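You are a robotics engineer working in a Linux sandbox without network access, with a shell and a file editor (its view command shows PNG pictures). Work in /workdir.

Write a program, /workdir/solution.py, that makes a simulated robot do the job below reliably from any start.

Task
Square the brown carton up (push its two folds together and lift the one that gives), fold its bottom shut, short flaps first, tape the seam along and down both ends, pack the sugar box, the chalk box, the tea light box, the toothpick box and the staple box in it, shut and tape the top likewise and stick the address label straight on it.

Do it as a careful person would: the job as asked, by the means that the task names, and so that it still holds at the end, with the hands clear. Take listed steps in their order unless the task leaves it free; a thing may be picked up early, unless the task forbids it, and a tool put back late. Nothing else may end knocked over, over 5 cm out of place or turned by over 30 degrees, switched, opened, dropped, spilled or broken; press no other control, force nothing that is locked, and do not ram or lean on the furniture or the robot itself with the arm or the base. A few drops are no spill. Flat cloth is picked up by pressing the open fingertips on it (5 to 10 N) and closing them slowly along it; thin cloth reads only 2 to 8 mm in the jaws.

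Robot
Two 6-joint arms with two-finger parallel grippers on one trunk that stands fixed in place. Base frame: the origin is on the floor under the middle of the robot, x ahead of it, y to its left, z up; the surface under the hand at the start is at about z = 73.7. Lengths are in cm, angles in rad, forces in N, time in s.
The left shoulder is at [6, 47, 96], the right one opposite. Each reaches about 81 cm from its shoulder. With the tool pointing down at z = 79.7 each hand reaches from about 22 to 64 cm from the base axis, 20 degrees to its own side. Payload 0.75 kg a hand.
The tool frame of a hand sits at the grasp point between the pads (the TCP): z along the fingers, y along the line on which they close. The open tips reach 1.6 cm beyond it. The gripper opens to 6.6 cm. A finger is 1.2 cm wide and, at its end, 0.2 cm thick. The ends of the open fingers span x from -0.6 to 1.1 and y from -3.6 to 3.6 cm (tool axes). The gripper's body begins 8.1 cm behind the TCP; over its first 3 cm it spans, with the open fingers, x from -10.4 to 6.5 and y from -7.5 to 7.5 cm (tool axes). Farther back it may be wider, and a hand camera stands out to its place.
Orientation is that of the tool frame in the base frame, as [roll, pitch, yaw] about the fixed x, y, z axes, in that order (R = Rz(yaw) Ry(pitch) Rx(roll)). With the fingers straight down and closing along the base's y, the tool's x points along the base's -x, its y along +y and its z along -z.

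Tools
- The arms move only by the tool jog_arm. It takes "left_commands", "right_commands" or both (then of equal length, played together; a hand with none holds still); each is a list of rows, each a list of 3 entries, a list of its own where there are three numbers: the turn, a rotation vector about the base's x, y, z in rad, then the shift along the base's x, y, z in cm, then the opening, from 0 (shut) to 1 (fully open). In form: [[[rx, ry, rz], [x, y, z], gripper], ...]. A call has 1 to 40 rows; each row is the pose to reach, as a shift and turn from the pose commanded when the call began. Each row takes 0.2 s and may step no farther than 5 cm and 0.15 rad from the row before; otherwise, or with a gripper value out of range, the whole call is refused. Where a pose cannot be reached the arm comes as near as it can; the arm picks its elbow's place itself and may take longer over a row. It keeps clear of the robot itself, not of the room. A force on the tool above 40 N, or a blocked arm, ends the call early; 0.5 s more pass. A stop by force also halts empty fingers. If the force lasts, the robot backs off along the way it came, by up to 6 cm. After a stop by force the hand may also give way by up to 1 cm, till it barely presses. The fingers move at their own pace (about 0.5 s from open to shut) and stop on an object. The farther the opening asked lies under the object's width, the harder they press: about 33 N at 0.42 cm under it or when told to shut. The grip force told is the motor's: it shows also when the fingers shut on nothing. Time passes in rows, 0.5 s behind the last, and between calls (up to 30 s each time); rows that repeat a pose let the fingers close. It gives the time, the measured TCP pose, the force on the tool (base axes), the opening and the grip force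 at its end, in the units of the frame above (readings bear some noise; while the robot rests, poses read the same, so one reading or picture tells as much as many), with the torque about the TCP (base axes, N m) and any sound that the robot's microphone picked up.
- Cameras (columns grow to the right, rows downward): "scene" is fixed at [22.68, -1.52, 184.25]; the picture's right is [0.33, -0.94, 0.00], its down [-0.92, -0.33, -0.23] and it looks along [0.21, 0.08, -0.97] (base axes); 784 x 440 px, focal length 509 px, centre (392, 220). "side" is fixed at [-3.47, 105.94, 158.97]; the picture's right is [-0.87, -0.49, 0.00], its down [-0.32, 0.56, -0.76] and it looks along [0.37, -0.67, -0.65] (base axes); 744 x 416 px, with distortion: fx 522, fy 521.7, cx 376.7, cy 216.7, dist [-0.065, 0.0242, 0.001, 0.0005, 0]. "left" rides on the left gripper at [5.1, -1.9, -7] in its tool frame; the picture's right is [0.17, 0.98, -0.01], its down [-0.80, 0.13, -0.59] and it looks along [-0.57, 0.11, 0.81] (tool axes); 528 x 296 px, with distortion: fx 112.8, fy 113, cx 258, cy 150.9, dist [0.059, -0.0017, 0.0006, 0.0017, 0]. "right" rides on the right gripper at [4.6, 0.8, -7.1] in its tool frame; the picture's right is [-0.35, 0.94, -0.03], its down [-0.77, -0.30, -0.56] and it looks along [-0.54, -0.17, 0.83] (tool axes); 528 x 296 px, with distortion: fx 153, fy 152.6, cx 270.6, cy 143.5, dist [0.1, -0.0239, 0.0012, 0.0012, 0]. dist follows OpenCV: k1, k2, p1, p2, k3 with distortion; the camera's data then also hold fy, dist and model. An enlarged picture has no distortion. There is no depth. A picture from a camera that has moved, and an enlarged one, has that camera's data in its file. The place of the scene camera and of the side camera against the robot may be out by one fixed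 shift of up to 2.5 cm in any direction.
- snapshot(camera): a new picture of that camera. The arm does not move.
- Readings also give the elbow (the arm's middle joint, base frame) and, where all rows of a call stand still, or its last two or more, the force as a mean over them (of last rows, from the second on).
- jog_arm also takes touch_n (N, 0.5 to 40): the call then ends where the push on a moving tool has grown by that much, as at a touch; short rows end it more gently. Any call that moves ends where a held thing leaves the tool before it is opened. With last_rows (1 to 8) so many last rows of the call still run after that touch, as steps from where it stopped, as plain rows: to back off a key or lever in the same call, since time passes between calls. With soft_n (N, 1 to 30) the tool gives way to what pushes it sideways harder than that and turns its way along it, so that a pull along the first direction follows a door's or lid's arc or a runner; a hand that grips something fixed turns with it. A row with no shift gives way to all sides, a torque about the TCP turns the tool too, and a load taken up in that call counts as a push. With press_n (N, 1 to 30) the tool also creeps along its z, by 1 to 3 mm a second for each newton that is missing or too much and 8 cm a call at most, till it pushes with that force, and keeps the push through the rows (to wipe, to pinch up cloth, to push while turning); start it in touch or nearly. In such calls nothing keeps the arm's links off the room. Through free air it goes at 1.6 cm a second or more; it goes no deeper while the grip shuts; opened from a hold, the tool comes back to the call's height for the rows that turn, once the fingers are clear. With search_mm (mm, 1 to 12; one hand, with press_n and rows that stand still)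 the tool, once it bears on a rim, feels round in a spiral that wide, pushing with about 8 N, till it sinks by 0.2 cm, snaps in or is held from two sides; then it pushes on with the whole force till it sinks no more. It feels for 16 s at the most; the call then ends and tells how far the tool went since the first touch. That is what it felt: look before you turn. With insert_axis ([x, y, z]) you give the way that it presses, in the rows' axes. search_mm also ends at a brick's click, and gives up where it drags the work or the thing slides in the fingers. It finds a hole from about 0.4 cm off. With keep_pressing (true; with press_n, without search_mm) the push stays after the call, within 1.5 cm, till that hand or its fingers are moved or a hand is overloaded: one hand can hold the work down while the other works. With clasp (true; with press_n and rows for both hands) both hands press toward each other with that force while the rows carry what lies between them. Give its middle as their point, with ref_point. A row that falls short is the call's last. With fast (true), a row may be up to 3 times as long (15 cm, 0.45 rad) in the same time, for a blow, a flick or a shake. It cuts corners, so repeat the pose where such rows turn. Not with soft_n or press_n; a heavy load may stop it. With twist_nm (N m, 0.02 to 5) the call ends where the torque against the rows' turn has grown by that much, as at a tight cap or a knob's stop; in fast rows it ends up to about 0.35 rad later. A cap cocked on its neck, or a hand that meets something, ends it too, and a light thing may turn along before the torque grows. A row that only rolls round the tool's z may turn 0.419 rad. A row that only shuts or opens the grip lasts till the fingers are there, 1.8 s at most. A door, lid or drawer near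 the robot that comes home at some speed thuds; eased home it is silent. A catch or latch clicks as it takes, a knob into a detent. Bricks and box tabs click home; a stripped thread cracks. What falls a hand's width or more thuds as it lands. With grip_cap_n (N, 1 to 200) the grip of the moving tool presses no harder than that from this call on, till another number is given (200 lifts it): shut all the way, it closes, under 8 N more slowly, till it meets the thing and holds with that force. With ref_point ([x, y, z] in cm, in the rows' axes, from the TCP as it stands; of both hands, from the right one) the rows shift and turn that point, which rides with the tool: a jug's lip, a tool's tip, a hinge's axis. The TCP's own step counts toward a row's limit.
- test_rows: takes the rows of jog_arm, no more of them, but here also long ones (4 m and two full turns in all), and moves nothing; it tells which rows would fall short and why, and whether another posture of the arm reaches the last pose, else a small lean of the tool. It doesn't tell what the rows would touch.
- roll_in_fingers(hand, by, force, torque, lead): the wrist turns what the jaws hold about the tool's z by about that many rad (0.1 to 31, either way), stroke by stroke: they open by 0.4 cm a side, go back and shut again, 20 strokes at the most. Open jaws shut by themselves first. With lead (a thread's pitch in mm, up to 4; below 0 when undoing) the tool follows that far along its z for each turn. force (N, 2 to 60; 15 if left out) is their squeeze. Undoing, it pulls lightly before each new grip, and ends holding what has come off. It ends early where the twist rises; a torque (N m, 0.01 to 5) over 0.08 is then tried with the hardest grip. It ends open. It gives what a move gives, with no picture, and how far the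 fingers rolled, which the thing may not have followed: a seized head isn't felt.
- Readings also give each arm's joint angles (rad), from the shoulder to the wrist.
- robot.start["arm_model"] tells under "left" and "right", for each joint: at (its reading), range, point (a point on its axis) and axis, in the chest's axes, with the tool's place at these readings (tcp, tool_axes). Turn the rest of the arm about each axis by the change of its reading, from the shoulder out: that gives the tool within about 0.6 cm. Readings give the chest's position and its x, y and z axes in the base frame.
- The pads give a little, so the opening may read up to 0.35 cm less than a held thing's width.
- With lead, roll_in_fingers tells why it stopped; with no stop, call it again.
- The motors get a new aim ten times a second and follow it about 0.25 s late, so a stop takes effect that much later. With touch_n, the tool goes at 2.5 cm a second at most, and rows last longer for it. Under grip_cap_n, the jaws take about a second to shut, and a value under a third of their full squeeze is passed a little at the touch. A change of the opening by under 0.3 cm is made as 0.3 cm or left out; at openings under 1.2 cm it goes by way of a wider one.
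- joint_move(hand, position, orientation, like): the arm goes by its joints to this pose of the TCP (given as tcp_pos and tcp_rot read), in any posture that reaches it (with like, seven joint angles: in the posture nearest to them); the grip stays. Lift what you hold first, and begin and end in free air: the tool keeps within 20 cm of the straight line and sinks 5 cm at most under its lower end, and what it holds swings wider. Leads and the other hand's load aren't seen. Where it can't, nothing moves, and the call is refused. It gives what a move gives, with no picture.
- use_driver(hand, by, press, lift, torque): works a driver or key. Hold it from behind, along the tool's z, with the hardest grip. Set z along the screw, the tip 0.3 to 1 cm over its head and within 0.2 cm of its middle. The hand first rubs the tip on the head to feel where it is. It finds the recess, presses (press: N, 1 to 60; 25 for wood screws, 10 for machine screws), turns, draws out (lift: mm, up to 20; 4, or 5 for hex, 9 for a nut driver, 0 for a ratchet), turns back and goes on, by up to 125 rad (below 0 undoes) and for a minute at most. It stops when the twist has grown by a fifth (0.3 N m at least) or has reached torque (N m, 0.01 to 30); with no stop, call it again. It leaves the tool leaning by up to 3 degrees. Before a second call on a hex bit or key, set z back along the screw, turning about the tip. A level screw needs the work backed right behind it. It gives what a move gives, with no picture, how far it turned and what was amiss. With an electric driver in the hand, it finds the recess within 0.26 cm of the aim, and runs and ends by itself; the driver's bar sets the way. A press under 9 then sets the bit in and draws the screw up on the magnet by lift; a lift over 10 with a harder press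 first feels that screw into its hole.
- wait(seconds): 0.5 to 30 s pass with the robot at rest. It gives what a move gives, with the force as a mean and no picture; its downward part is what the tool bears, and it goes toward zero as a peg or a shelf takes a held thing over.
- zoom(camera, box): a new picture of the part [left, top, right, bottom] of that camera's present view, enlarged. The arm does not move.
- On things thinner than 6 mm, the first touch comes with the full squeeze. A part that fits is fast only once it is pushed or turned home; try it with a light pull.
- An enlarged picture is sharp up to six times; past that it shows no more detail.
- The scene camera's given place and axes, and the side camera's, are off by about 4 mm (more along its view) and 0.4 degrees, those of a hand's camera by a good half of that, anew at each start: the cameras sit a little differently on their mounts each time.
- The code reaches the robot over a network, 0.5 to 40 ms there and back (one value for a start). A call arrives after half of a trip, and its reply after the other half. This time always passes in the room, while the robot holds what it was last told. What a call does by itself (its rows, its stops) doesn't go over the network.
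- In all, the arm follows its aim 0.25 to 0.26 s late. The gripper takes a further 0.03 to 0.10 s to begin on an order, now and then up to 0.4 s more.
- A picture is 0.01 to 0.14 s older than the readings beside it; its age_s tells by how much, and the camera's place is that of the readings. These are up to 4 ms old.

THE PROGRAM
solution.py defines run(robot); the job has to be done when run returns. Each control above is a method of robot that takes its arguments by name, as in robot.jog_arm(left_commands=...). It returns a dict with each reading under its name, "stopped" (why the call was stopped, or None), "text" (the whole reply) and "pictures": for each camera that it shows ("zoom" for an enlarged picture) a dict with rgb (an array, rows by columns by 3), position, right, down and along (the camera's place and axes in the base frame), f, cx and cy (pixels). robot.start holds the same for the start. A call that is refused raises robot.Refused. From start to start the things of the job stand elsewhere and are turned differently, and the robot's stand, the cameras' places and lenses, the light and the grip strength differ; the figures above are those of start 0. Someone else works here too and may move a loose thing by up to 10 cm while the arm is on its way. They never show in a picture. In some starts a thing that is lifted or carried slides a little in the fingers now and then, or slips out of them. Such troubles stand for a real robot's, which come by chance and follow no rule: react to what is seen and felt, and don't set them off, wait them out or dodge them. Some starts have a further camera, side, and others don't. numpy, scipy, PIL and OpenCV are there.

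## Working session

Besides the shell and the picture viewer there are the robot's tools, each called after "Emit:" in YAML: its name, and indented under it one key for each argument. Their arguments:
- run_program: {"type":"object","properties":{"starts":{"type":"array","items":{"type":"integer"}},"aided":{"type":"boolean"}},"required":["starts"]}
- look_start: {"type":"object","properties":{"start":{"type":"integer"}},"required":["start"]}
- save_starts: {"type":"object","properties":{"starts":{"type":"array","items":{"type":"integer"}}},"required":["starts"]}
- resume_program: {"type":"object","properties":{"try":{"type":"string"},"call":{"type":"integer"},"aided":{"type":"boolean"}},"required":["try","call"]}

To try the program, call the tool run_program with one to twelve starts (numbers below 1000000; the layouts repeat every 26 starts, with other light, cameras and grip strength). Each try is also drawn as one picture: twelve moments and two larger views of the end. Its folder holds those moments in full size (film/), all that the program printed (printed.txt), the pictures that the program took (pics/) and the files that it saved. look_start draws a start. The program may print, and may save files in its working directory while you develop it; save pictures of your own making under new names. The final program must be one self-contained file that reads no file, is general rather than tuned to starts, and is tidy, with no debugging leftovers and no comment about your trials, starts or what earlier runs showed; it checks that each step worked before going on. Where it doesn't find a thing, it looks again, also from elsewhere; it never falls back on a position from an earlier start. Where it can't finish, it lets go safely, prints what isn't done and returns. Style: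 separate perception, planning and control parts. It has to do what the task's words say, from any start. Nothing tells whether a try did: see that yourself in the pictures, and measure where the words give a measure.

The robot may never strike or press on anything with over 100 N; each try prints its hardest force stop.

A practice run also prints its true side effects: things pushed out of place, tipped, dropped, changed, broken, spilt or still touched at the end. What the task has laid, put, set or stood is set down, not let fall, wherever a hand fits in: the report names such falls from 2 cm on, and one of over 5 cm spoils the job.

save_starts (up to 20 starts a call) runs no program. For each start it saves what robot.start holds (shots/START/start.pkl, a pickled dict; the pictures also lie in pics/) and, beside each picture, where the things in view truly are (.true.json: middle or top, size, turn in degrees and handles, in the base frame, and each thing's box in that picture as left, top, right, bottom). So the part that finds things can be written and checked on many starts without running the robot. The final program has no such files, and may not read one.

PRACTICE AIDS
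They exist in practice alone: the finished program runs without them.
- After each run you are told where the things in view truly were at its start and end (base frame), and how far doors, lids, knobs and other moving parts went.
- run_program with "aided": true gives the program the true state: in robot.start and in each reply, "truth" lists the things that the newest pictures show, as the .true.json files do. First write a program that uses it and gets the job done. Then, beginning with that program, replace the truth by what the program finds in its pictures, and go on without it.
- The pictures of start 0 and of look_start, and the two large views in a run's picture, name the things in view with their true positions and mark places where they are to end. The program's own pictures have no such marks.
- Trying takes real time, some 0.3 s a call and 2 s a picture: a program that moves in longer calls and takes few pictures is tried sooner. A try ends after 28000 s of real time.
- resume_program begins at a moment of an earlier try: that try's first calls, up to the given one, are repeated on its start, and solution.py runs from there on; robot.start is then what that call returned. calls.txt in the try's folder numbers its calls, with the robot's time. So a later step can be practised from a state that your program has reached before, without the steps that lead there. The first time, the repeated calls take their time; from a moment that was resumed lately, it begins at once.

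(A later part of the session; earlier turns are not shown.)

```bash
cd /workdir && cat src/05_arm.py src/30_plan.py src/31_plan_pack.py
```

```text
TIP = np.array([0.25, 0.0, 1.6])
FULL_OPENING = 6.6
JOINT_STIFFNESS = np.array([72.0, 360.0, 400.0, 100.0, 150.0, 60.0])  # N m / rad
JOINT_SAG = np.array([0.0, 2.75, 1.9, 10.0, 2.5, 15.0]) * 1e-3  # rad / N m of the arm's own weight
JOINT_DRAG = np.array([2.5, 1.5, 2.0, 2.5, 3.0, 2.0]) * 1e-3  # rad
JOINT_DRAG_UNDER_LOAD = np.array([0.0, 1.6, 1.6, 0.0, 0.0, 0.0]) * 1e-3  # rad / N m


def at(point, R, held=TIP):
    """Tool pose that puts a point of the tool, by default the fingertips, at a place."""
    return pose(np.asarray(point, float) - R @ held, R)


def joint_torques(hand, q, push=0 * Z, contact=TIP, burden=(0.0, TIP)):
    """The torques with which the joints bear the arm itself, and a burden and a push."""
    T, elbow, wrist = forward(hand, q)
    shoulder, forearm = SHOULDER[hand], rz(q[0]) @ ry(q[1] + q[2] - np.pi / 2)
    axes = np.array([Z, forearm[:, 1], forearm[:, 1], forearm[:, 0], (forearm @ rx(q[3]))[:, 1], T[:3, 2]])
    pivots = np.array([shoulder, shoulder, elbow, wrist, wrist, wrist])

    def torques(point, force, last=5):
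        return np.sum(np.cross(point - pivots, force) * axes, axis=1) / 100 * (np.arange(6) <= last)

    own = (torques((shoulder + elbow) / 2, 7.8 * Z, 1) + torques((elbow + wrist) / 2, 6.9 * Z, 2)
           + torques(apply(T, [-1, 0, -12]), 9.8 * Z))
    return own, torques(apply(T, contact), push) + torques(apply(T, burden[1]), burden[0] * Z)


def shoulder_torque(hand, q, burden):
    return abs(sum(joint_torques(hand, q, burden=burden))[1])


DOWN = tool_axes(-Z, X)
TUCKED = np.array([-0.35, 1.7])  # shoulder and elbow with the hand held high and near
LIFTING_TORQUE, HOLDING_TORQUE, SINKING_TORQUE = 10.5, 11.0, 11.3  # N m at the shoulder


class Workplace:
    """What is known of the things on the table."""

    def __init__(self):
        self.table, self.top, self.sign, self.feeder, self.carton = None, None, [], [], []
        self.boxes, self.gun, self.label = {}, None, None

    def solids(self, *without):
        if self.table is None:
            return [PLATFORM, block((15, 100), 90, (60, 83))]
        parts = {name: [apply(T, box_corners(name))] for name, T in self.boxes.items()}
        parts.update(table=[block((15, 100), 90, (self.table - 5, self.table))], platform=[PLATFORM], sign=self.sign,
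                     feeder=self.feeder, carton=self.carton, gun=[] if self.gun is None else moved(self.gun, GUN_BLOCKS))
        return [solid for name, solids in parts.items() if name not in without for solid in solids]

    def bears(self, solids):
        return not (outline_mask(solids) > self.top).any()


def lattice(solids, spacing=1.8):
    """Points that fill six-sided solids."""
    points = []
    for solid in solids:
        grid = solid.reshape(2, 2, 2, 3)
        for axis in range(3):
            a, b = np.moveaxis(grid, axis, 0)
            grid = np.linspace(a, b, int(np.linalg.norm(b - a, axis=-1).max() / spacing) + 2, axis=axis)
        points.append(grid.reshape(-1, 3))
    return np.vstack(points)


def distance(points, blocks):
    """The least distance from points to blocks, below zero inside of them."""
    least = np.inf
    for corners in blocks:
        edges = corners[[4, 2, 1]] - corners[0]
        out = np.abs((points - corners.mean(axis=0)) @ unit(edges).T) - np.linalg.norm(edges, axis=1) / 2
        least = min(least, np.min(np.linalg.norm(np.maximum(out, 0), axis=1) + np.minimum(out.max(axis=1), 0)))
    return least


@lru_cache(maxsize=None)
def hand_points(gap):
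    return lattice(hand_solids(gap))


def clearance(poses, gap, blocks, load=()):
    points = np.vstack([hand_points(gap), *load])
    return distance(np.vstack([apply(T, points) for T in poses]), blocks)


def reachable(hand, poses, burden=(0.0, TIP), margin=0.08, torque=LIFTING_TORQUE):
    return best_margin(hand, poses) > margin and all(shoulder_torque(hand, inverse(hand, T), burden) < torque for T in poses)


def handy(hand, T):
    """Whether a pose is well within reach."""
    return reachable(hand, [T]) and inverse(hand, T)[2] > 0.6


def first(options, missing):
    for option in options:
        return option
    raise Halt(missing)


def joint_steps(hand, corners):
    """Postures, a row's step apart, along straight lines through the joints' space."""
    steps, legs = [corners[0]], []
    for a, b in zip(corners, corners[1:]):
        if a[4] * b[4] < 0:  # the other joints rest while the wrist passes through straight
            straight, bend = a + (b - a) * a[4] / (a[4] - b[4]), 0.15 * np.sign(a[4]) * np.eye(6)[4]
            legs += [(a, straight + bend), (straight + bend, straight - bend)]
            a = straight - bend
        legs.append((a, b))
    for a, b in legs:
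        eighths = [forward(hand, q)[0] for q in np.linspace(a, b, 9)]
        rows = max(np.abs(b - a).max() / 0.16, 8 * max(travel_time(A, B, 20, 32) for A, B in zip(eighths, eighths[1:])) / 0.2)
        steps += list(np.linspace(a, b, int(np.ceil(rows)) + 1)[1:])
    return steps


def route(hand, start, path, gap, blocks, load=()):
    """Postures that lead clear of the blocks to the beginning of a path, in a posture that can follow it."""
    if best_margin(hand, path) == -np.inf:
        raise Halt(f"the {hand} hand cannot reach {path[-1][:3, 3].round()}")
    goal = max(postures(hand, path[0]), key=lambda q: min(posture_margin(hand, path, q), 0.15) + 0.01 * (q[4] * start[4] > 0))
    ways = []
    for tuck in (0, 0.12, 0.25, 0.5, 1):
        steps = joint_steps(hand, [start, *(np.r_[q[0], q[1:3] + tuck * (TUCKED - q[1:3]), q[3:]] for q in (start, goal)), goal])
        poses = [forward(hand, q)[0] for q in steps]
        rooms = [clearance([T], gap, blocks, load) for T in poses]
        needs = [min(4, *(rooms[end] - 0.3 + 0.25 * apart(T, poses[end]) for end in (0, -1))) for T in poses]
        ways.append((min(np.subtract(rooms, needs)), steps))
        if ways[-1][0] >= 0:
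            break
    return max(ways, key=lambda way: way[0])[1]


def parked(hand):
    return at([10, SIDE[hand] * 76, 106], tool_axes(-Z, SIDE[hand] * Y))


def viewpoints(hand, target, blocks, count=8):
    """Poses, as unlike one another as may be, from which a hand's camera sees a target."""
    options = []
    for bearing, tilt, span, roll in product(range(0, 360, 45), (22, 48), (17, 28), range(0, 360, 45)):
        R = rot(Z, bearing) @ rot(Y, tilt) @ DOWN @ rot(Z, roll)
        T = pose(target - span * R[:, 2], R @ rot(Y, 12))
        q = inverse(hand, T)
        if q is not None and posture_margin(hand, [T], q) > 0.25 and np.abs(q[3:]).max() < 2 and clearance([T], FULL_OPENING, blocks) > 6:
            options.append((q * [3, 2, 2, 1, 1.5, 0.5], T))
    chosen = [first(options, f"the {hand} hand has no view of the carton")]
    while len(chosen) < count:
        chosen.append(max(options, key=lambda option: min(np.linalg.norm(option[0] - q) for q, _ in chosen)))
    return [T for _, T in sorted(chosen, key=lambda option: option[0][5])]


def backed(T, by):
    return T @ pose(-by * Z)


def raised(T, by):
    return pose(by * Z) @ T


def box_grip(name, along, depth, pitch, roll=0):
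    """The tool's pose in a box's frame, holding it across its width."""
    height = BOXES[name][0][2]
    tips = max(height - depth, 0.55 + 3.3 * abs(sin(roll)) + 0.85 * abs(sin(pitch)))
    return at([along, 0, tips - height / 2], rot(X, roll) @ rot(Y, -pitch) @ DOWN)


def box_grasps(work, name, box, pitches=(0, 15, -15, 30, -30, 42, 52), along=0.0):
    """The ways, best first, in which the left hand can take a box: the tool's pose, and that in the held box's frame."""
    _, width, height = BOXES[name][0]
    for roll, pitch, depth in product((0, 7, -7, 14, -14), pitches, (2.1, 1.4)):
        if (3.3 + width / 2) * abs(sin(roll)) < height - 1.3:
            poses = [box @ place(0, 0, 0, flip) @ box_grip(name, along, depth, pitch, roll) for flip in (0, 180)]
            for T in sorted(poses, key=lambda T: T[:3, 0] @ (T[:3, 3] - SHOULDER["left"])):
                path = [backed(T, 6), T, raised(T, 5)]
                if reachable("left", path) and clearance(path[:2], FULL_OPENING, work.solids(name)) > 0.3:
                    yield T, box_grip(name, along, depth, pitch)


def needed_room(flat):
    """Where the carton and the hands on it need the table free."""
    return [apply(flat, block((-6, 6), (17, 29.5), (0, 10))), apply(pose(flat[2, 3] * Z), block((18, 55), (-20, 17), (0, 10)))]


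def free_spot(work, name, hold, room):
    """The nearest place out of the way where a held box can be set down and later be taken from straight above."""
    box, corners, others = work.boxes[name], box_corners(name), work.solids(name, "table")
    spots = sorted(product(range(27, 60, 2), range(21, 70, 2)), key=lambda spot: np.linalg.norm(spot - box[:2, 3]))
    points = lattice([corners])
    for reach, (x, y), turn in product((52, 60), spots, (0, 30, -30, 60, -60, 90, -90)):
        outward = np.array([x, y]) - SHOULDER["left"][:2]
        spot = place(x, y, box[2, 3], heading(outward) + turn)
        if np.linalg.norm(outward) < reach and np.hypot(x - BENCH[0], y - BENCH[1]) > 24 \
                and distance(apply(spot, points), room) > 1 and distance(apply(spot, points), others) > 3 \
                and work.bears([apply(spot, corners + 1.5 * np.sign(corners))]) \
                and reachable("left", [spot @ hold, backed(spot @ hold, 6)]) and clearance([spot @ hold], FULL_OPENING, others) > 1:
            return spot
    raise Halt(f"there is no free place for the {name}")


def raking(work, name):
    """A path on which the left fingers reach over a box that lies too far off and draw it nearer."""
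    box, (length, width, height) = work.boxes[name], BOXES[name][0]
    outward = heading(box[:3, 3] - SHOULDER["left"])
    sides = sorted(range(0, 360, 90), key=lambda side: abs(wrap(heading(box[:3, 0]) + side - outward)))[:2]
    for margin, side, pitch in product((0.03, 0.0, -0.06), sides, range(20, 60, 5)):
        edge = box @ place(0, 0, height / 2, side) @ pose((width if side % 180 else length) / 2 * X)
        hook = edge @ at([0.9 * np.tan(np.radians(pitch + 16)) + 0.3, 0, -0.9], rot(Y, -pitch) @ DOWN, [1.1, 0, 1.6])
        path = [raised(hook, 4), hook, pose(-9 * unit(edge[:3, 0] + 0.5 * rot(Z, outward) @ X)) @ hook]
        if reachable("left", path, margin=margin, torque=SINKING_TORQUE) and clearance(path[:2], 3.0, work.solids(name, "table")) > 0.3:
            return path
    raise Halt(f"the {name} is out of reach")


FOLD_FINGER = {"left": TIP, "right": TIP - 3.3 * Y}
FOLD_GAP = {"left": 0.0, "right": FULL_OPENING}


def fold_arc(flat, angle):
    """How far the upper wall has come when the carton is open by an angle."""
    return 2 * HALF_WIDTH * ((1 - cos(angle)) * flat[:3, 1] + sin(angle) * Z)


def centring(flat):
    """The shift that brings the opened carton between the arms."""
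    return -np.clip(flat[1, 3] + 7, 0, 12) * flat[:3, 1]


def on_fold(hand, flat, start, angle):
    """The pose of a hand that began at start on its fold, with the carton opened by an angle."""
    late = np.clip((angle - 30) / 60, 0, 1)
    by = min(late, 0.25) * Z if hand == "left" else fold_arc(flat, angle) - 0.52 * Z
    turn = rot(flat[:3, 0], -SIDE[hand] * 16 * min(1, 1.5 * late))
    return at(apply(start, FOLD_FINGER[hand]) + by + late * centring(flat), turn @ start[:3, :3], FOLD_FINGER[hand])


def on_upper_wall(flat):
    """The left hand on the middle of the square carton's upper wall."""
    poses = (flat @ at([0, 8.3, 2 * (HALF_WIDTH + BOARD)], rot(X, -35) @ rot(Y, -pitch) @ DOWN) for pitch in range(0, 51, 5))
    return first((T for T in poses if handy("left", raised(T, 2))), "the opened carton is out of reach")


def beside_fold(hand, flat):
    """The pose of a hand with its fingertip on the table at its fold of the flat carton."""
    lean = -27 if hand == "left" else 15
    poses = (flat @ at(SIDE[hand] * 17.3 * Y, rot(X, lean) @ rot(Y, -pitch) @ DOWN, FOLD_FINGER[hand]) for pitch in sorted(range(-20, 51, 5), key=abs))
    return first((T for T in poses if all(handy(hand, on_fold(hand, flat, T, angle)) for angle in (2, 45, 90))),
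                 f"the carton's {hand} fold is out of reach")


def swung(hand, T, by, held=TIP):
    """A pose turned about the arm's first joint alone, which keeps its height, till a point of the tool has gone so far that way."""
    angle = by @ by / (np.cross(Z, apply(T, held) - SHOULDER[hand]) @ by)
    return pose(SHOULDER[hand], rz(angle)) @ pose(-SHOULDER[hand]) @ T


def off_fold(hand, flat, start):
    return swung(hand, start, SIDE[hand] * 1.6 * flat[:3, 1], FOLD_FINGER[hand])


def clear_of_gun(flat, gun, room=0.5):
    """The flat carton's frame, shifted along the folds to where the right hand keeps clear of the tape gun; None if it can't."""
    for along in (0, -1.6, 1.6, -3.2, 3.2):
        shifted = flat @ pose(along * X)
        start = beside_fold("right", shifted)
        path = [raised(off_fold("right", flat, start), up) for up in (0, 3, 6)] + [start, raised(start, 3)]
        if clearance(path, FULL_OPENING, moved(gun, GUN_BLOCKS)) > room:
            return shifted
    return None


def gun_push(work, flat):
    """A path on which the right fingers push the tape gun away from the carton's fold; None if it isn't in the way."""
    if clear_of_gun(flat, work.gun) is not None:
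        return None
    roll = apply(work.gun, GUN_ROLL.mean(axis=0))
    for far, aside in product(range(2, 12), (0, 20, -20, 40, -40, 60, -60)):
        turn = rot(Z, heading(-flat[:3, 1]) + aside)
        way, goal = turn @ X, pose(far * turn @ X) @ work.gun
        if distance(lattice(moved(goal, GUN_BLOCKS)), work.solids("gun", "table")) > 0.8 and work.bears([apply(goal, GUN_ROLL)]) \
                and clear_of_gun(flat, goal, 1.3) is not None:
            for lean in (0, 15, 30):
                touch = at(roll - 5.1 * way, rot(np.cross(roll - SHOULDER["right"], Z), lean) @ turn @ DOWN, [-0.6, 0, 1.6])
                behind = pose(-2.5 * way) @ touch
                path = [raised(behind, 6), behind, pose(far * way) @ touch]
                if reachable("right", path):
                    return path
    raise Halt("the tape gun lies in the way and has no room to go to")


BENCH = (36.0, 0.5, 45.0)  # x, y and yaw at which both hands can work on the upright carton


def lying(ground, foot=0.0, turned=0, up=0.0):
    """The carton's frame over its place on the table, as it is turned from lying on a long wall to standing."""
    return ground @ pose(((HALF_WIDTH + BOARD) * cos(turned) + foot * sin(turned) + up) * Z, rot(Y, turned - 90))


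def flap_grip(hand, pitch, splay=0.0, along=3.0):
    """A hand holding its short flap, in the carton's frame."""
    s = SIDE[hand]
    return pose([0, s * HALF_LENGTH, SHORT_HINGE], rot(X, -s * splay)) @ at([along, s * BOARD / 2, 4.8], rot(Y, pitch) @ DOWN)


def upending(hand, tube, middle, foot):
    """A hand's path to its short flap of the lying carton, and on till the carton stands over the middle place."""
    for splay in (0, 8, 15, 22):
        turning = [lying(blend(tube, middle, share), foot, 90 * share, 2) @ flap_grip(hand, 38, splay + (15 - splay) * share)
                   for share in np.linspace(0, 1, 7)]
        grip = raised(turning[0], -2)
        approach = [raised(backed(grip, 6), 3), backed(grip, 6), grip]
        if reachable(hand, approach + turning, margin=0.05):
            return approach, turning + [raised(turning[-1], -1.5)]
    raise Halt(f"the lying carton is out of the {hand} hand's reach")


def short_flap_push(hand, angle, radius=5.0):
    s = SIDE[hand]
    R = rot(Y, np.interp(angle, [40, 100], [-18, 0])) @ rot(X, -s * np.interp(angle, [0, 40, 90, 135], [12, 20, 20, 6]))
    return at(apply(pose([0, s * HALF_LENGTH, SHORT_HINGE], rot(X, s * angle)), [0, s * BOARD, radius]),
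              R @ tool_axes(-Z, [cos(35), s * sin(35), 0]))


def spanning(x, up):
    """The open right hand with a fingertip on each short flap."""
    return at([x, 0.95, 3.3 + up], rot(Y, np.interp(up, [3, 8], [0, -15])) @ rot(X, 16) @ DOWN)


def far_flap_grip(tilt, angle, back=0.0, up=0.0):
    """The left hand holding the far long flap by its end. As the flap comes down, a tilt keeps the wrist over the platform."""
    corner = pose([BOARD / 2, 7.8, 5.8], rot(Z, np.interp(angle, [30, 75], [0, -tilt]) * (1 + back / 4)))
    return pose([HALF_WIDTH, 0, LONG_HINGE + up], rot(Y, -angle)) @ corner @ at(back * Y, tool_axes([0, -cos(15), -sin(15)], -Z))


def near_flap_push(angle):
    lean, radius = np.interp(angle, [-70, -18, 10, 65], [42, 18, 18, 35]), np.interp(angle, [-76, -56], [9.5, 5.6])
    R = rot(Z, -45) @ tool_axes([0, sin(lean), -cos(lean)], -Z)
    return at(apply(pose([-HALF_WIDTH, 8.5, LONG_HINGE], rot(Y, angle)), [-BOARD / 2, 0, radius]), R, [-0.6, -3.3 * np.sign(R[0, 1]), 1.6])


def pivoting(hand, ground, x, z, out, pitch=14, lean=30):
    """A shut hand with its fingertips at an end wall of the carton, which stands over a place on the table."""
    s = SIDE[hand]
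    return ground @ at([x, s * (HALF_LENGTH + BOARD + 0.2 + out), z], rot(Y, -pitch) @ rot(X, -s * lean) @ DOWN)


def bench_room(table):
    """Where the carton is turned over."""
    return [block((18, 55), (-17, 17), (table, table + 10))]


def sliding(work, hand, carton, goal):
    """A hand's path down to its end wall, in eight steps along with the carton to the goal, and up again."""
    def path(z, pitch, lean):
        steps = [(0, 11, 4), (0, z, 2), *((share, z, -0.4) for share in np.linspace(0, 1, 9)), (1, z, 2), (1, 11, 4)]
        return [pivoting(hand, blend(carton, goal, share), 0, z, out, pitch, lean) for share, z, out in steps]

    paths = (path(z, pitch, lean) for z, lean, pitch in product((-1, 2.5), (38, 28, 18), (10, 0, 20, 30, -15, 40, 50)))
    return first((path for path in paths if reachable(hand, path) and clearance(path, 0.0, work.solids("carton")) > 1
                  and clearance(path[:2], 0.0, work.carton) > 1), f"the {hand} hand cannot get at the carton's end")


# Where each box is set in the carton (x, y, height of its underside), and how far off its middle it is held.
# The first two are then pushed to the ends and the others are stacked between them, clear of the short flaps' sweep.
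PACKING = {"toothpick box": (-0.7, 2.0, -4.3, 0), "tea light box": (-0.7, -2.0, -4.3, 0), "sugar box": (-0.7, 0, -4.4, 0),
           "chalk box": (-0.4, 0, -0.8, 0), "staple box": (1.6, 0, 1.4, 1.5)}
BOX_WEIGHT, SPLAY = 1.5, 58


def splaying(angle, up=0.0):
    """The shut right hand on the inside of the near long flap."""
    return at(apply(pose([-HALF_WIDTH, 0, LONG_HINGE + up], rot(Y, angle)), 5.6 * Z), tool_axes(-Z, -Y))


def steadying(up=0.0):
    """The left hand holding the far long flap from above."""
    return pose([HALF_WIDTH, 1, LONG_HINGE + up], rot(Y, 12)) @ at([BOARD / 2, 0, 5.0], tool_axes([0, -cos(70), -sin(70)], -Y))


def packed(name):
    """A box's pose in the carton as it is let go."""
    x, y, underside, _ = PACKING[name]
    return place(x, y, underside + BOXES[name][0][2] / 2, 180)


def way_in(tool):
    """The left hand's path from over the open flaps down to a pose in the carton."""
    x, R = tool[0, 3], tool[:3, :3]
    return [pose([x - 0.7, 1.5, 18.5], rot(X, -14) @ R), pose([x - 0.7, 0, 7.5], R), raised(tool, 2), tool]


def shoving(side):
    """The left hand's path down beside a box in the carton's middle and, with the fingers opened there, toward that end."""
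    return [at([-0.7, side * y, z], tool_axes(-Z, -X)) for y, z in ((1.8, 0.8), (-1.9, 0.8), (-1.9, -2.9), (0, -2.9), (1.5, -2.9), (0, -2))]
```

```bash
cd /workdir && cat src/32_plan_tape.py src/33_plan_label.py src/40_arms.py exp/spy.py
```

```text
GUN_GRIP, GUN_WEIGHT, GUN_BALANCE = np.array([4.3, 0.0, -0.4]), 3.0, np.array([12.0, 1.0, 0.0])
TAPING_HOLD = pose([5.2, 0, 0], tool_axes([cos(100), 0, -sin(100)], -X))
ON_WALL, ON_LID = HALF_LENGTH + BOARD + ROLLER_RADIUS, LID + ROLLER_RADIUS


def gun_grip(angle, yaw=0):
    """The tool's pose in the gun's frame, with the fingers at an angle to the way from the handle to the roller."""
    return pose(GUN_GRIP, rot(Z, yaw) @ tool_axes([cos(angle), 0, -sin(angle)], -X))


def gun_lift(gun):
    """The right hand's path from the handle of the lying gun up to where the gun hangs free; None if it is out of reach."""
    for angle, yaw in product((80, 60), (0, 6, -6, 12, -12)):
        path = [raised(gun @ gun_grip(tilt, yaw), up) for tilt, up in ((angle, 0), (60, 12), (60, 26))]
        if reachable("right", path, (GUN_WEIGHT / 2, TIP)) and handy("right", path[0]):
            return path
    return None


def aloft(bearing, pitch):
    """The right hand high over the table, pitched up from pointing down toward its bracket's bearing."""
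    return pose([42, -32, 106 + pitch / 9], rot(Z, bearing) @ rot(Y, -pitch) @ DOWN)


def rolling(y, z, lean, skew=0):
    """The gun in the carton's frame, its roller over the seam and its handle leaning toward +y."""
    return at([0, y, z], rot(Y, skew) @ rot(X, -lean) @ np.column_stack([-Z, -Y, -X]), ROLLER)


def rolled(*points):
    """Poses of the gun, in fine steps, through points that each give y, z, lean and skew."""
    steps = [np.linspace(a, b, int(abs(b[2] - a[2]) / 9) + 2)[1:] for a, b in zip(points, points[1:])]
    return [rolling(*point) for point in np.vstack([points[:1], *steps])]


def first_leg(work, carton, hold, room):
    """Points up the end wall at which the tape begins, with the gun as square to it as may be; None if the hand lacks the room."""
    for lean, skew in product((-80, -66, -61), (0, 7, 14)):
        leg = [(-ON_WALL, 2.5 + up, max(-80, lean - 2.5 * up), skew) for up in (0, 1.8, 3.5)]
        guns = [carton @ pose(-back * Y) @ rolling(*point) for point in leg for back in (0, 1.8)]
        if apply(guns[0], GUN_ROLL)[:, 2].min() > work.table + 0.7 and reachable("right", [gun @ hold for gun in guns], gun_burden(hold)) \
                and clearance([gun @ hold for gun in guns], 2.0, work.solids("carton", "table", "gun"), gun_load(hold)) > room:
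            return leg
    return None


def seam_hold(up):
    """The open left hand with a fingertip on each long flap, near the seam's end."""
    return at([0, 7.5, LID + up], rot(Z, -22) @ tool_axes([0, -1, -1], -Z), [-0.6, 0, 1.6])


def wall_push(out, up=0.0):
    """The open left hand with its fingertips at the end wall."""
    return at([0, HALF_LENGTH + BOARD + out, up + 1.5], tool_axes([0, -sin(28), -cos(28)], Z), [-0.6, 0, 1.6])


def lid_hold(up, aside=5.8):
    """The shut left hand on the far long flap, leaning away from the seam."""
    return at([aside, 1 + aside, LID + up], rot(Y, 40) @ tool_axes([0, -sin(34), -cos(34)], Z), [1.1, 0, 1.6])


def gun_burden(hold):
    return GUN_WEIGHT, apply(inv(hold), GUN_BALANCE)


def gun_load(hold):
    return [apply(inv(hold), lattice(GUN_BLOCKS, 3))]


def gun_spot(work, home, room=()):
    """The free place nearest to its home where the gun can be laid and taken again."""
    points, blocks, middle = lattice(GUN_BLOCKS, 2.5), work.solids("gun", "table"), pose([9.35, 1.75, 0])
    options = sorted(product(range(-24, 19, 2), range(-36, 7, 2), range(-60, 61, 12)), key=lambda how: np.hypot(*how[:2]) + abs(how[2]) / 8)
    for x, y, turn in options:
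        spot = pose([x, y, 0]) @ home @ middle @ place(0, 0, 0, turn) @ inv(middle)
        if distance(apply(spot, points), blocks) > 0.8 and distance(apply(spot, points), work.carton + list(room)) > 1.5 \
                and work.bears(moved(spot, [GUN_ROLL, GUN_ROLLER])):
            path = gun_lift(spot)
            if path and clearance(path, 4.8, blocks) > 1:
                return spot
    raise Halt("there is no free place for the tape gun")


def tearing_off(tool, carton):
    """The right hand's way up from the carton's second end and back over it, on which the outstretched arm need not rise."""
    wrist = apply(tool, -HAND_LENGTH * Z)
    path = [pose(wrist, rot(carton[:3, 1], -angle)) @ pose(-wrist) @ tool for angle in range(8, 41, 8)]
    return path + [swung("right", path[-1], -by * carton[:3, 1]) for by in (5, 10, 15)]


def last_leg(work, carton, hold, room, torque):
    """Points from over the seam's end round the edge and down the end wall; None if the hand lacks the room or the strength."""
    for skew, lean in product((4, 8, 12, 16), (96, 91, 86)):
        leg = [(11, ON_LID + 1.2, 14, 0), (13.6, 7.2, 60, skew), (ON_WALL + 1, 5, lean, skew), (ON_WALL, 5, lean, skew), (ON_WALL, 1.8, lean, skew)]
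        path = [carton @ rolling(*point) @ hold for point in [(-1, ON_LID, 10, 0), *leg]]
        if clearance([raised(path[-1], -0.6)], 2.0, work.solids("carton", "gun"), gun_load(hold)) > room and reachable("right", path, gun_burden(hold), torque=torque):
            return leg
    return None


def finishing_place(work, carton, hold):
    """The nearest place to which the carton can be pushed so that the gun reaches down its second end; None if there is none."""
    body, others = lattice([block(8, 11, LID)], 3), work.solids("carton", "table", "gun")
    goals = [carton @ pose(rot(Z, curve * far / 2) @ (-far * Y), rot(Z, curve * far)) for curve in (0, -0.3, 0.3) for far in range(2, 23)]
    goals = [goal for goal in goals if distance(apply(goal, body), others) > 1.2 and clearance([goal @ lid_hold(0)], 0.0, others) > 1
             and reachable("left", [goal @ lid_hold(3), goal @ lid_hold(-2, 2)])]
    return next((goal for torque, goal in product((10.2, 10.5, 10.8), goals) if last_leg(work, goal, hold, 1.5, torque)), None)


def starting_places(work, carton):
    """Places for the carton, the nearest first, at which the tape can be begun and from which it can be finished."""
    places = [place(x, y, carton[2, 3], yaw) for x, y, yaw in product((36, 38), (0.5, 3, 5.5, 8), (45, 52, 59))]
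    for T in [carton] + sorted(places, key=lambda T: apart(T, carton)):
        if first_leg(work, T, TAPING_HOLD, 1.5 if T is carton else 2.5) and finishing_place(work, T, TAPING_HOLD) is not None:
            yield T


LABEL_BENCH, LABEL_PLACE = (41.0, 6.0, 53.0), place(-3.1, 0, LID, 90)
DROOP = pose([-0.1, 0, -1.1], rot(Y, 15))  # how the label hangs from its end


def label_grip(bearing, bracket, pitch=0):
    """The right hand, in the label's frame, holding the left corner of its free end."""
    return at([np.interp(bearing, [-90, -60], [-4.8, -4.3]), 2.0, 0], rot(Z, bearing) @ tool_axes([cos(pitch), 0, -sin(pitch)], bracket * Y))


def peeling(label, grip):
    """The right hand's path to the label and off the feeder with it."""
    return [raised(backed(label @ grip, 4), 9), backed(label @ grip, 4), label @ grip, label @ pose([-1, 0, 4]) @ grip, raised(label @ grip, 16)]


def label_grips(work, carton):
    """The grip that takes the label, and the same grip with the hand level, which lays it on the carton."""
    blocks, body = work.solids("gun", "carton", "feeder"), [apply(carton, block(8, 11, LID))]
    for pitch, bearing, bracket in product((10, 15, 20), (-60, -75, -90, -45), (1, -1)):
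        grip, level = label_grip(bearing, bracket, pitch), label_grip(bearing, bracket)
        taking, laying = peeling(work.label, grip), [raised(backed(carton @ LABEL_PLACE @ level, back), 1.4) for back in (0, 4)]
        if reachable("right", taking) and reachable("right", laying) \
                and min(clearance(taking, 0.0, blocks + body), clearance(laying, 0.0, blocks + work.feeder)) > 1:
            return grip, level
    raise Halt("the label is out of reach")


def label_room(work, carton, goal):
    """Where the carton and the right hand will pass till the label is on."""
    poses = sliding(work, "right", carton, goal)[1:-1:3] + peeling(work.label, label_grips(work, goal)[0])[1:3]
    return [apply(blend(carton, goal, share), block(9, 12, LID)) for share in (0.3, 0.6, 1)] + [part for T in poses for part in moved(T, hand_solids(3))]


def dabbing(x, up):
    """The left hand over a place along the laid label."""
    return at([x, 0, up], tool_axes([-sin(25), 0, -cos(25)], -X), [-0.6, 0, 1.6])


class FellShort(Halt):
    """An arm could not take a commanded pose."""


class Arms:
    """Moves the hands to absolute poses, allowing for the errors, sag, friction and softness of the joints."""

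    def __init__(self, robot):
        self.robot, self.reading = robot, robot.start
        self.aim, self.sent, self.drag, self.push = {}, {}, {}, {}
        self.base, self.zero, self.mount = both(lambda _: pose()), both(lambda _: np.zeros(6)), both(lambda _: pose())
        self.trim, self.gap = both(lambda _: np.zeros(6)), both(lambda _: FULL_OPENING)
        self.burden, self.contact = both(lambda _: (0.0, TIP)), both(lambda _: TIP)
        for hand in HANDS:
            self.restart(hand)

    def restart(self, hand):
        """Commands the pose that the hand has, so that rows count from a known pose again."""
        self.sent[hand] = T = raised(self.as_read(hand), 0.5)
        try:
            self.call("joint_move", hand=hand, position=T[:3, 3].tolist(), like=list(self.reading[hand + "_joint angles"]),
                      orientation=Rotation.from_matrix(T[:3, :3]).as_euler("xyz").tolist())
        except self.robot.Refused:
            self.sent[hand] = self.as_read(hand)
        self.aim[hand] = self.pose(hand)
        self.drag[hand], self.trim[hand], self.push[hand] = np.zeros(6), np.zeros(6), np.zeros(3)

    def call(self, control, **arguments):
        self.reading = getattr(self.robot, control)(**arguments)

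    def as_read(self, hand):
        return pose(self.reading[hand + "_tcp_pos"], Rotation.from_euler("xyz", self.reading[hand + "_tcp_rot"]).as_matrix())

    def joints(self, hand):
        return np.delete(self.reading[hand + "_joint angles"], 2) * MIRROR[hand] + self.zero[hand]

    def pose(self, hand):
        return self.base[hand] @ forward(hand, self.joints(hand))[0]

    def solve(self, hand, T, near):
        """The joint angles for a pose, or for the nearest one if it is a little too far."""
        own = inv(self.base[hand]) @ T
        span = apply(own, -HAND_LENGTH * Z) - SHOULDER[hand]
        q = inverse(hand, pose(-np.clip(np.linalg.norm(span) - 60.2, 0, 2) * unit(span)) @ own, near)
        if q is None:
            raise Halt(f"the {hand} hand cannot reach {T[:3, 3].round()}")
        return q

    def tip(self, hand):
        return apply(self.pose(hand), TIP)

    def opening(self, hand):
        return self.reading[hand + "_opening"]

    def force(self, hand):
        return np.array(self.reading[hand + "_force"])

    def heard(self):
        return "".join(line for line in self.reading["text"].splitlines() if line.startswith("heard"))

    def camera_correction(self, hand):
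        return self.pose(hand) @ self.mount[hand] @ inv(self.as_read(hand))

    def solids(self):
        return [apply(self.base[hand], solid) for hand in HANDS for solid in arm_solids(hand, self.joints(hand), self.opening(hand))]

    def commands(self, hand, path, pushes):
        """The poses to command so that the hand follows a path and pushes with the given forces."""
        poses, before = [], self.solve(hand, self.aim[hand], self.joints(hand))
        for T, push in zip(path, pushes):
            q = self.solve(hand, T, before)
            own, extra = joint_torques(hand, q, push, self.contact[hand], self.burden[hand])
            band = JOINT_DRAG + JOINT_DRAG_UNDER_LOAD * np.abs(own + extra)
            self.drag[hand] = np.clip(self.drag[hand] + 2 * (q - before), -band, band)
            sent = q - self.zero[hand] + JOINT_SAG * own + extra / JOINT_STIFFNESS + self.drag[hand] + self.trim[hand]
            sent[4] = np.copysign(max(abs(sent[4]), 0.025), sent[4])  # a wrist that is quite straight has no definite roll
            poses.append(forward(hand, sent)[0])
            before = q
        return poses

    def follow(self, **routes):
        """Moves each of the arms through a list of postures."""
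        rows = max(map(len, routes.values()))
        for hand in routes:
            self.trim[hand] = np.zeros(6)
        if self.play({hand: ([self.base[hand] @ forward(hand, route[min(row, len(route) - 1)])[0] for row in range(rows)],
                             [0 * Z] * rows) for hand, route in routes.items()}, {}):
            raise Halt("an arm was stopped on its way")

    def move(self, left=None, right=None, gap=None, push=None, speed=15.0, turn=32.0, hold=0, **options):
        """Moves the hands together through a pose or a list of poses each. True if the robot stopped the call.

        gap gives new finger openings in cm, push the forces that the fingertips build up on the way, both by hand.
        """
        gap, push = gap or {}, push or {}
        goals = {hand: [T] if isinstance(T, np.ndarray) else list(T) for hand, T in zip(HANDS, (left, right)) if T is not None}
        legs = max(map(len, goals.values()), default=1)
        for hand in (*gap, *push):
            goals.setdefault(hand, [self.aim[hand]] * legs)
        self.gap.update(gap)
        ramp = max([np.linalg.norm(push[hand] - self.push[hand]) / 3 for hand in push], default=0) / legs
        paths = {hand: [self.aim[hand]] for hand in goals}
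        for leg in range(legs):
            ends = {hand: (paths[hand][-1], goals[hand][leg]) for hand in goals}
            rows = int(np.ceil(max(1, ramp, *(travel_time(A, B, speed, turn) / 0.2 - 1e-6 for A, B in ends.values()))))
            for hand, (A, B) in ends.items():
                paths[hand] += [blend(A, B, (row + 1) / rows) for row in range(rows)]
        plans = {}
        for hand, path in paths.items():
            pushes = list(np.linspace(self.push[hand], push.get(hand, self.push[hand]), len(path)))
            plans[hand] = (path[1:] + path[-1:] * hold, pushes[1:] + pushes[-1:] * hold)
        return self.play(plans, options)

    def play(self, plans, options):
        """Sends each hand's path and pushes in as few calls as may be."""
        rows = [{hand: self.sent[hand] for hand in plans}]
        for poses in zip(*(self.commands(hand, *plan) for hand, plan in plans.items())):
            ends = {hand: (rows[-1][hand], T) for hand, T in zip(plans, poses)}
            parts = int(max(travel_time(A, B, 4.8, 8.3) for A, B in ends.values())) + 1
            rows += [{hand: blend(A, B, (part + 1) / parts) for hand, (A, B) in ends.items()} for part in range(parts)]
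        for hand, (path, pushes) in plans.items():
            self.aim[hand], self.sent[hand], self.push[hand] = path[-1], rows[-1][hand], pushes[-1]
        for done in range(0, len(rows) - 1, 40):
            origin, *batch = rows[done:done + 41]
            self.call("jog_arm", **options, **{
                hand + "_commands": [[rotvec(row[hand] @ inv(origin[hand])).tolist(), (row[hand] - origin[hand])[:3, 3].tolist(),
                                      float(np.clip(self.gap[hand] / FULL_OPENING, 0, 1))] for row in batch] for hand in plans})
            short = "out of reach" in self.reading["text"]
            if self.reading["stopped"] or short:
                for hand in plans:
                    self.restart(hand)
                if short:
                    raise FellShort("an arm fell short of its pose")
                return True
        return False

    def go(self, hand, goal=None, gap=None, push=None, **options):
        """move for one hand."""
        return self.move(**{hand: self.aim[hand] if goal is None else goal}, gap=None if gap is None else {hand: gap},
                         push=None if push is None else {hand: np.asarray(push, float)}, **options)

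    def shift(self, hand, by, **options):
        return self.go(hand, pose(by) @ self.aim[hand], **options)

    def bear(self, hand, force, deepest=2.5):
        """Lowers a hand till it bears on something with a force. False if it finds nothing so near."""
        while deepest > 0 and self.force(hand)[2] < force - 1:
            step = np.clip(0.05 * (force - self.force(hand)[2]), 0.15, 0.35)
            self.shift(hand, -step * Z)
            deepest -= step
        return deepest > 0

    def draw_in(self, hand):
        """Bends the elbow of an arm that is stretched too far to lift its burden."""
        route = [self.joints(hand)]
        while shoulder_torque(hand, route[-1], self.burden[hand]) > LIFTING_TORQUE:
            route.append(route[-1] + [0, 0, 0.03, 0, 0, 0])
        if route[1:]:
            self.follow(**{hand: route})

    def settle(self, *hands, within=0.2, tries=3):
        """Corrects the commands of hands in free air till they read what is aimed at."""
        for _ in range(tries):
            off = [hand for hand in hands if np.linalg.norm(self.tip(hand) - apply(self.aim[hand], TIP)) > within]
            if not off:
                return
            for hand in off:
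                q = self.joints(hand)
                self.trim[hand] = self.trim[hand] + 0.8 * (self.solve(hand, self.aim[hand], q) - q)
            self.move(**{hand: self.aim[hand] for hand in off})

import pickle, os, glob, traceback, sys, time
from PIL import Image
np.set_printoptions(precision=1, suppress=True, linewidth=160)
LOG=open('log.txt','a'); FAKE=os.getcwd()=='/tmp/dry'
def log(*a): print(*(('%.1f'%x if isinstance(x,float) else x) for x in a),file=LOG,flush=True)
class Spy:
    def __init__(s,robot):
        s.r,s.start,s.Refused,s.n,s.truth,s.k=robot,robot.start,robot.Refused,0,{},0; s.note(robot.start); s.job=None
    def note(s,r):
        s.fresh={t['name']:t for t in r.get('truth',[])}; last=s.__dict__.setdefault('last',{}); A=s.job.arms if s.__dict__.get('job') else None
        for n in (*BOXES,'red tape gun','brown carton','label feeder'):
            if n in s.fresh and A and 'left_tcp_pos' in r:
                p=np.array(s.fresh[n]['centre']); d=min(np.linalg.norm(p-r[h+'_tcp_pos']) for h in HANDS); far=d>(5 if n in BOXES else 20)
                rel=apply(inv(pose(r['left_tcp_pos'],Rotation.from_euler('xyz',r['left_tcp_rot']).as_matrix())),p); held=n in BOXES and d<4 and r['left_finger_force']>5
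                if n in last:
                    q,f,rl,hl=last[n]
                    if far and f and np.linalg.norm(p-q)>1.5: log('MOVED#%d'%s.n,n,q,p)
                    if held and hl and np.linalg.norm(rel-rl)>.5: log('SLID#%d'%s.n,n,rel-rl)
                last[n]=(p,far,rel,held)
        s.truth.update(s.fresh)
    def __getattr__(s,name):
        def call(**k):
            r=getattr(s.r,name)(**k); s.n+=1; s.note(r)
            if name in('jog_arm','joint_move','wait') and s.job:
                A=s.job.arms; A.reading=r; o=['#%d'%s.n]
                for h in HANDS:
                    if h+'_commands' in k: o+=[h[0],A.tip(h),'e',A.tip(h)-apply(A.aim[h],TIP),'F',np.round(r[h+'_force']).astype(int),'o',r[h+'_opening']]
                log(*o,*(['R',s.job.roller()] if s.__dict__.get('gunlog') and 'right_commands' in k else []),s.state())
                ex=[l for l in r['text'].split('\n') if not l.startswith(('clock','left_','right_','chest','left joints','right joints','stops so far','stopped in'))]
                if ex or r['stopped']: log('  !%d'%s.n,(r['stopped'] or '')[:90],*ex,*([np.round(A.joints(h)-A.zero[h],2).tolist() for h in HANDS] if 'out of' in r['text'] else []))
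            return r
        return call
    def state(s):
        c=s.fresh.get('brown carton')
        a={''.join(w[0] for w in n.split()[2:4]):t['now'] for n,t in s.fresh.items() if 'now' in t}
        return '| '+' '.join('%s%.0f'%kv for kv in sorted(a.items()) if abs(kv[1])>1.5 and kv[0] not in('bw','rw'))+(' C%s %d %d'%(np.array(c['centre']),c['yaw'],c['tilt']) if c else '')
def keep(v,name,solids=()):
    SPY.k+=1; im=np.ascontiguousarray((255*(v.rgb/255)**.75).astype('u1'))
    for s in solids: cv2.polylines(im,[cv2.convexHull(np.round(v.project(s)*16).astype(np.int32))],True,(0,255,0),1,cv2.LINE_AA,4)
    Image.fromarray(im).save('v%04d_%s.png'%(SPY.n,name))
_View=View.__init__
def _v(s,picture,correction=pose(),grey=None):
    _View(s,picture,correction,grey)
    if SPY.job is not None:
        SPY.view=s; pickle.dump((picture,correction.copy(),grey,dict(SPY.truth),dict(SPY.fresh),{k:v for k,v in SPY.job.arms.reading.items() if k!='pictures'},SPY.job.arms.solids(),both(SPY.job.arms.pose)),open('p%04d.pkl'%SPY.n,'wb'))
View.__init__=_v
_fc=fit_carton
def fit_carton(view,guess,shape,spread=()):
    r=_fc(view,guess,shape,spread); keep(view,'carton',moved(r[0],shape(*r[1])) if r else moved(guess,shape(*[0]*len(spread))))
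    if r:
        c=SPY.fresh.get('brown carton'); D=inv(guess)@r[0]; e=''
        if c and SPY.job.carton is not None: E=inv(r[0])@place(*c['centre'],c['yaw']+90); e='err %.1f %.1f %.0f'%(E[0,3]-7.7*np.sign(E[0,3]),E[1,3],wrap(heading(E[:3,0]),180))
        if apart(guess,r[0])>1.5 or c and SPY.job.carton is not None and abs(r[0][2,3]-SPY.job.work.table)>3 and np.hypot(abs(E[0,3])-7.7,E[1,3])>.8: log('  fit#%d'%SPY.n,D[:2,3],'%.0f'%heading(D[:3,0]),np.round(r[1]).astype(int),e,SPY.state().split(' C')[0])
    else: log('  fit#%d None'%SPY.n,SPY.state())
    return r
def side(name,p,size=45):
    if 'side' not in SPY.cams: return
    C=SPY.cams['side']; d=np.asarray(p)-C['position']; z=d@C['along']; u,v=C['cx']+C['f']*d@C['right']/z,C['cy']+C['f']*d@C['down']/z; h=C['f']*size/z/2
    im=SPY.zoom(camera='side',box=[int(max(0,u-h)),int(max(0,v-h)),int(min(744,u+h)),int(min(416,v+h))])['pictures']['zoom']['rgb']; m=(im.shape[1]-520)//2
    Image.fromarray((255*(im[:,m:m+520]/255)**.7).astype('u1')).save('v%04d_%s.png'%(SPY.n,name))
def ck(name):
    j=SPY.job; strip=lambda o:{k:v for k,v in o.__dict__.items() if k not in('robot','arms','sight','r','job','start','Refused','view','overview','work')}
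    a=strip(j.arms); a['reading']={k:v for k,v in a['reading'].items() if k!='pictures'}
    pickle.dump((strip(j),a,strip(j.sight),strip(SPY),j.work.__dict__),open('ck_%d.pkl'%SPY.n,'wb')); log('CK',name,SPY.n,'t=%d'%j.arms.reading['clock'])
def begin(robot,at=None):
    global SPY
    SPY=Spy(robot)
    if at is None:
        SPY.cams={k:{a:b for a,b in v.items() if a!='rgb'} for k,v in robot.start['pictures'].items()}; SPY.t0=dict(SPY.truth); SPY.job=Job(SPY); return SPY.job
    j,a,s=Job.__new__(Job),Arms.__new__(Arms),Sight.__new__(Sight)
    j.work=Workplace()
    for o,d in zip((j,a,s,SPY,j.work),pickle.load(open(glob.glob('/workdir/runs/%s*/ck_%d.pkl'%at)[0],'rb'))): o.__dict__.update(d)
    j.robot=a.robot=s.robot=SPY; s.arms=a; j.overview=None; j.arms,j.sight,SPY.job=a,s,j; return j
def run(robot):
    try: main(robot)
    except Exception: log('FAIL',[(f.name,f.lineno) for f in traceback.extract_tb(sys.exc_info()[2])][2:9],traceback.format_exc().strip().split("\n")[-1])
def handpic(h,name,box=None):
    im=SPY.zoom(camera=h,box=box or SPY.job.sight.frames[h])['pictures']['zoom']['rgb']; Image.fromarray((255*(im/255)**.7).astype('u1')).save('v%04d_%s.png'%(SPY.n,name))
def true_gun():
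    t=SPY.fresh.get('red tape gun'); j=SPY.job
    if t is None or 'handles' not in t: return None
    R0=(j.arms.pose('right')@inv(j.gun_hold))[:3,:3]
    def res(x):
        R=Rotation.from_rotvec(x[:3]).as_matrix()@R0; p=x[3:]; h=np.hypot(R[0,0],R[1,0])
        return np.r_[p-t['handles'][0],p+R@[9.35,1.75,0]-t['centre'],wrap(heading(R[:,0])-t['yaw'])*0.1*h*(h>0.4),0.1*(np.degrees(np.arccos(R[2,2]))-t['tilt']),0.7*(np.abs(R[2])@[30.7,12.5,5.8]-np.diff(t['foot_top_z'])),x[:3]*0.05]
    x=optimize.least_squares(res,np.r_[0,0,0,t['handles'][0]]).x
    return pose(x[3:],Rotation.from_rotvec(x[:3]).as_matrix()@R0)
def holdtext(H): return '%s rel%.0f tw%.0f ca%.0f'%(H[:3,3],np.degrees(np.arctan2(-H[2,2],H[0,2])),np.degrees(H[0,1]),np.degrees(H[2,1]))
def gunlog():
    G=true_gun(); j=SPY.job; c=SPY.fresh.get('brown carton')
    if G is None: return 'no gun'
    K=j.carton
    if c: K=min((place(*c['centre'],c['yaw']+90)@pose(7.7*X)@place(0,0,0,a) for a in(0,180)),key=lambda T:abs(wrap(heading(T[:3,0])-45))) if j.foot>7 else K
    Q=inv(K)@G
    return 'G%s R%s ln%.0f'%(holdtext(inv(G)@j.arms.pose('right')),apply(Q,ROLLER),np.degrees(np.arctan2(-Q[1,0],-Q[2,0])))
_fh=fit_held_gun
def fit_held_gun(view,tool,hold):
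    r=_fh(view,tool,hold); keep(view,'gun',moved(tool@inv(hold if r is None else r),[GUN_HANDLE,GUN_ROLL,GUN_ROLLER])); log('  held#%d'%SPY.n,None if r is None else holdtext(r).split(' tw')[0],gunlog().split(' tw')[0]); return r
def lab(name,size=30):
    j=SPY.job; side(name,j.arms.tip('right'),size); t=SPY.fresh.get('address label')
    if t is None: j.sight.look(j.work.carton); t=SPY.fresh.get('address label')
    if t: log(name,'#%d'%SPY.n,'tool',apply(inv(j.arms.pose('right')),t['centre']),'C',apply(inv(j.carton),t['centre']),'yaw %.0f tilt %d'%(wrap(t['yaw']-heading(j.carton[:3,0])),t['tilt']),t['foot_top_z'],t['size'],'o',j.arms.opening('right'))
    else: log(name,'unseen')
```

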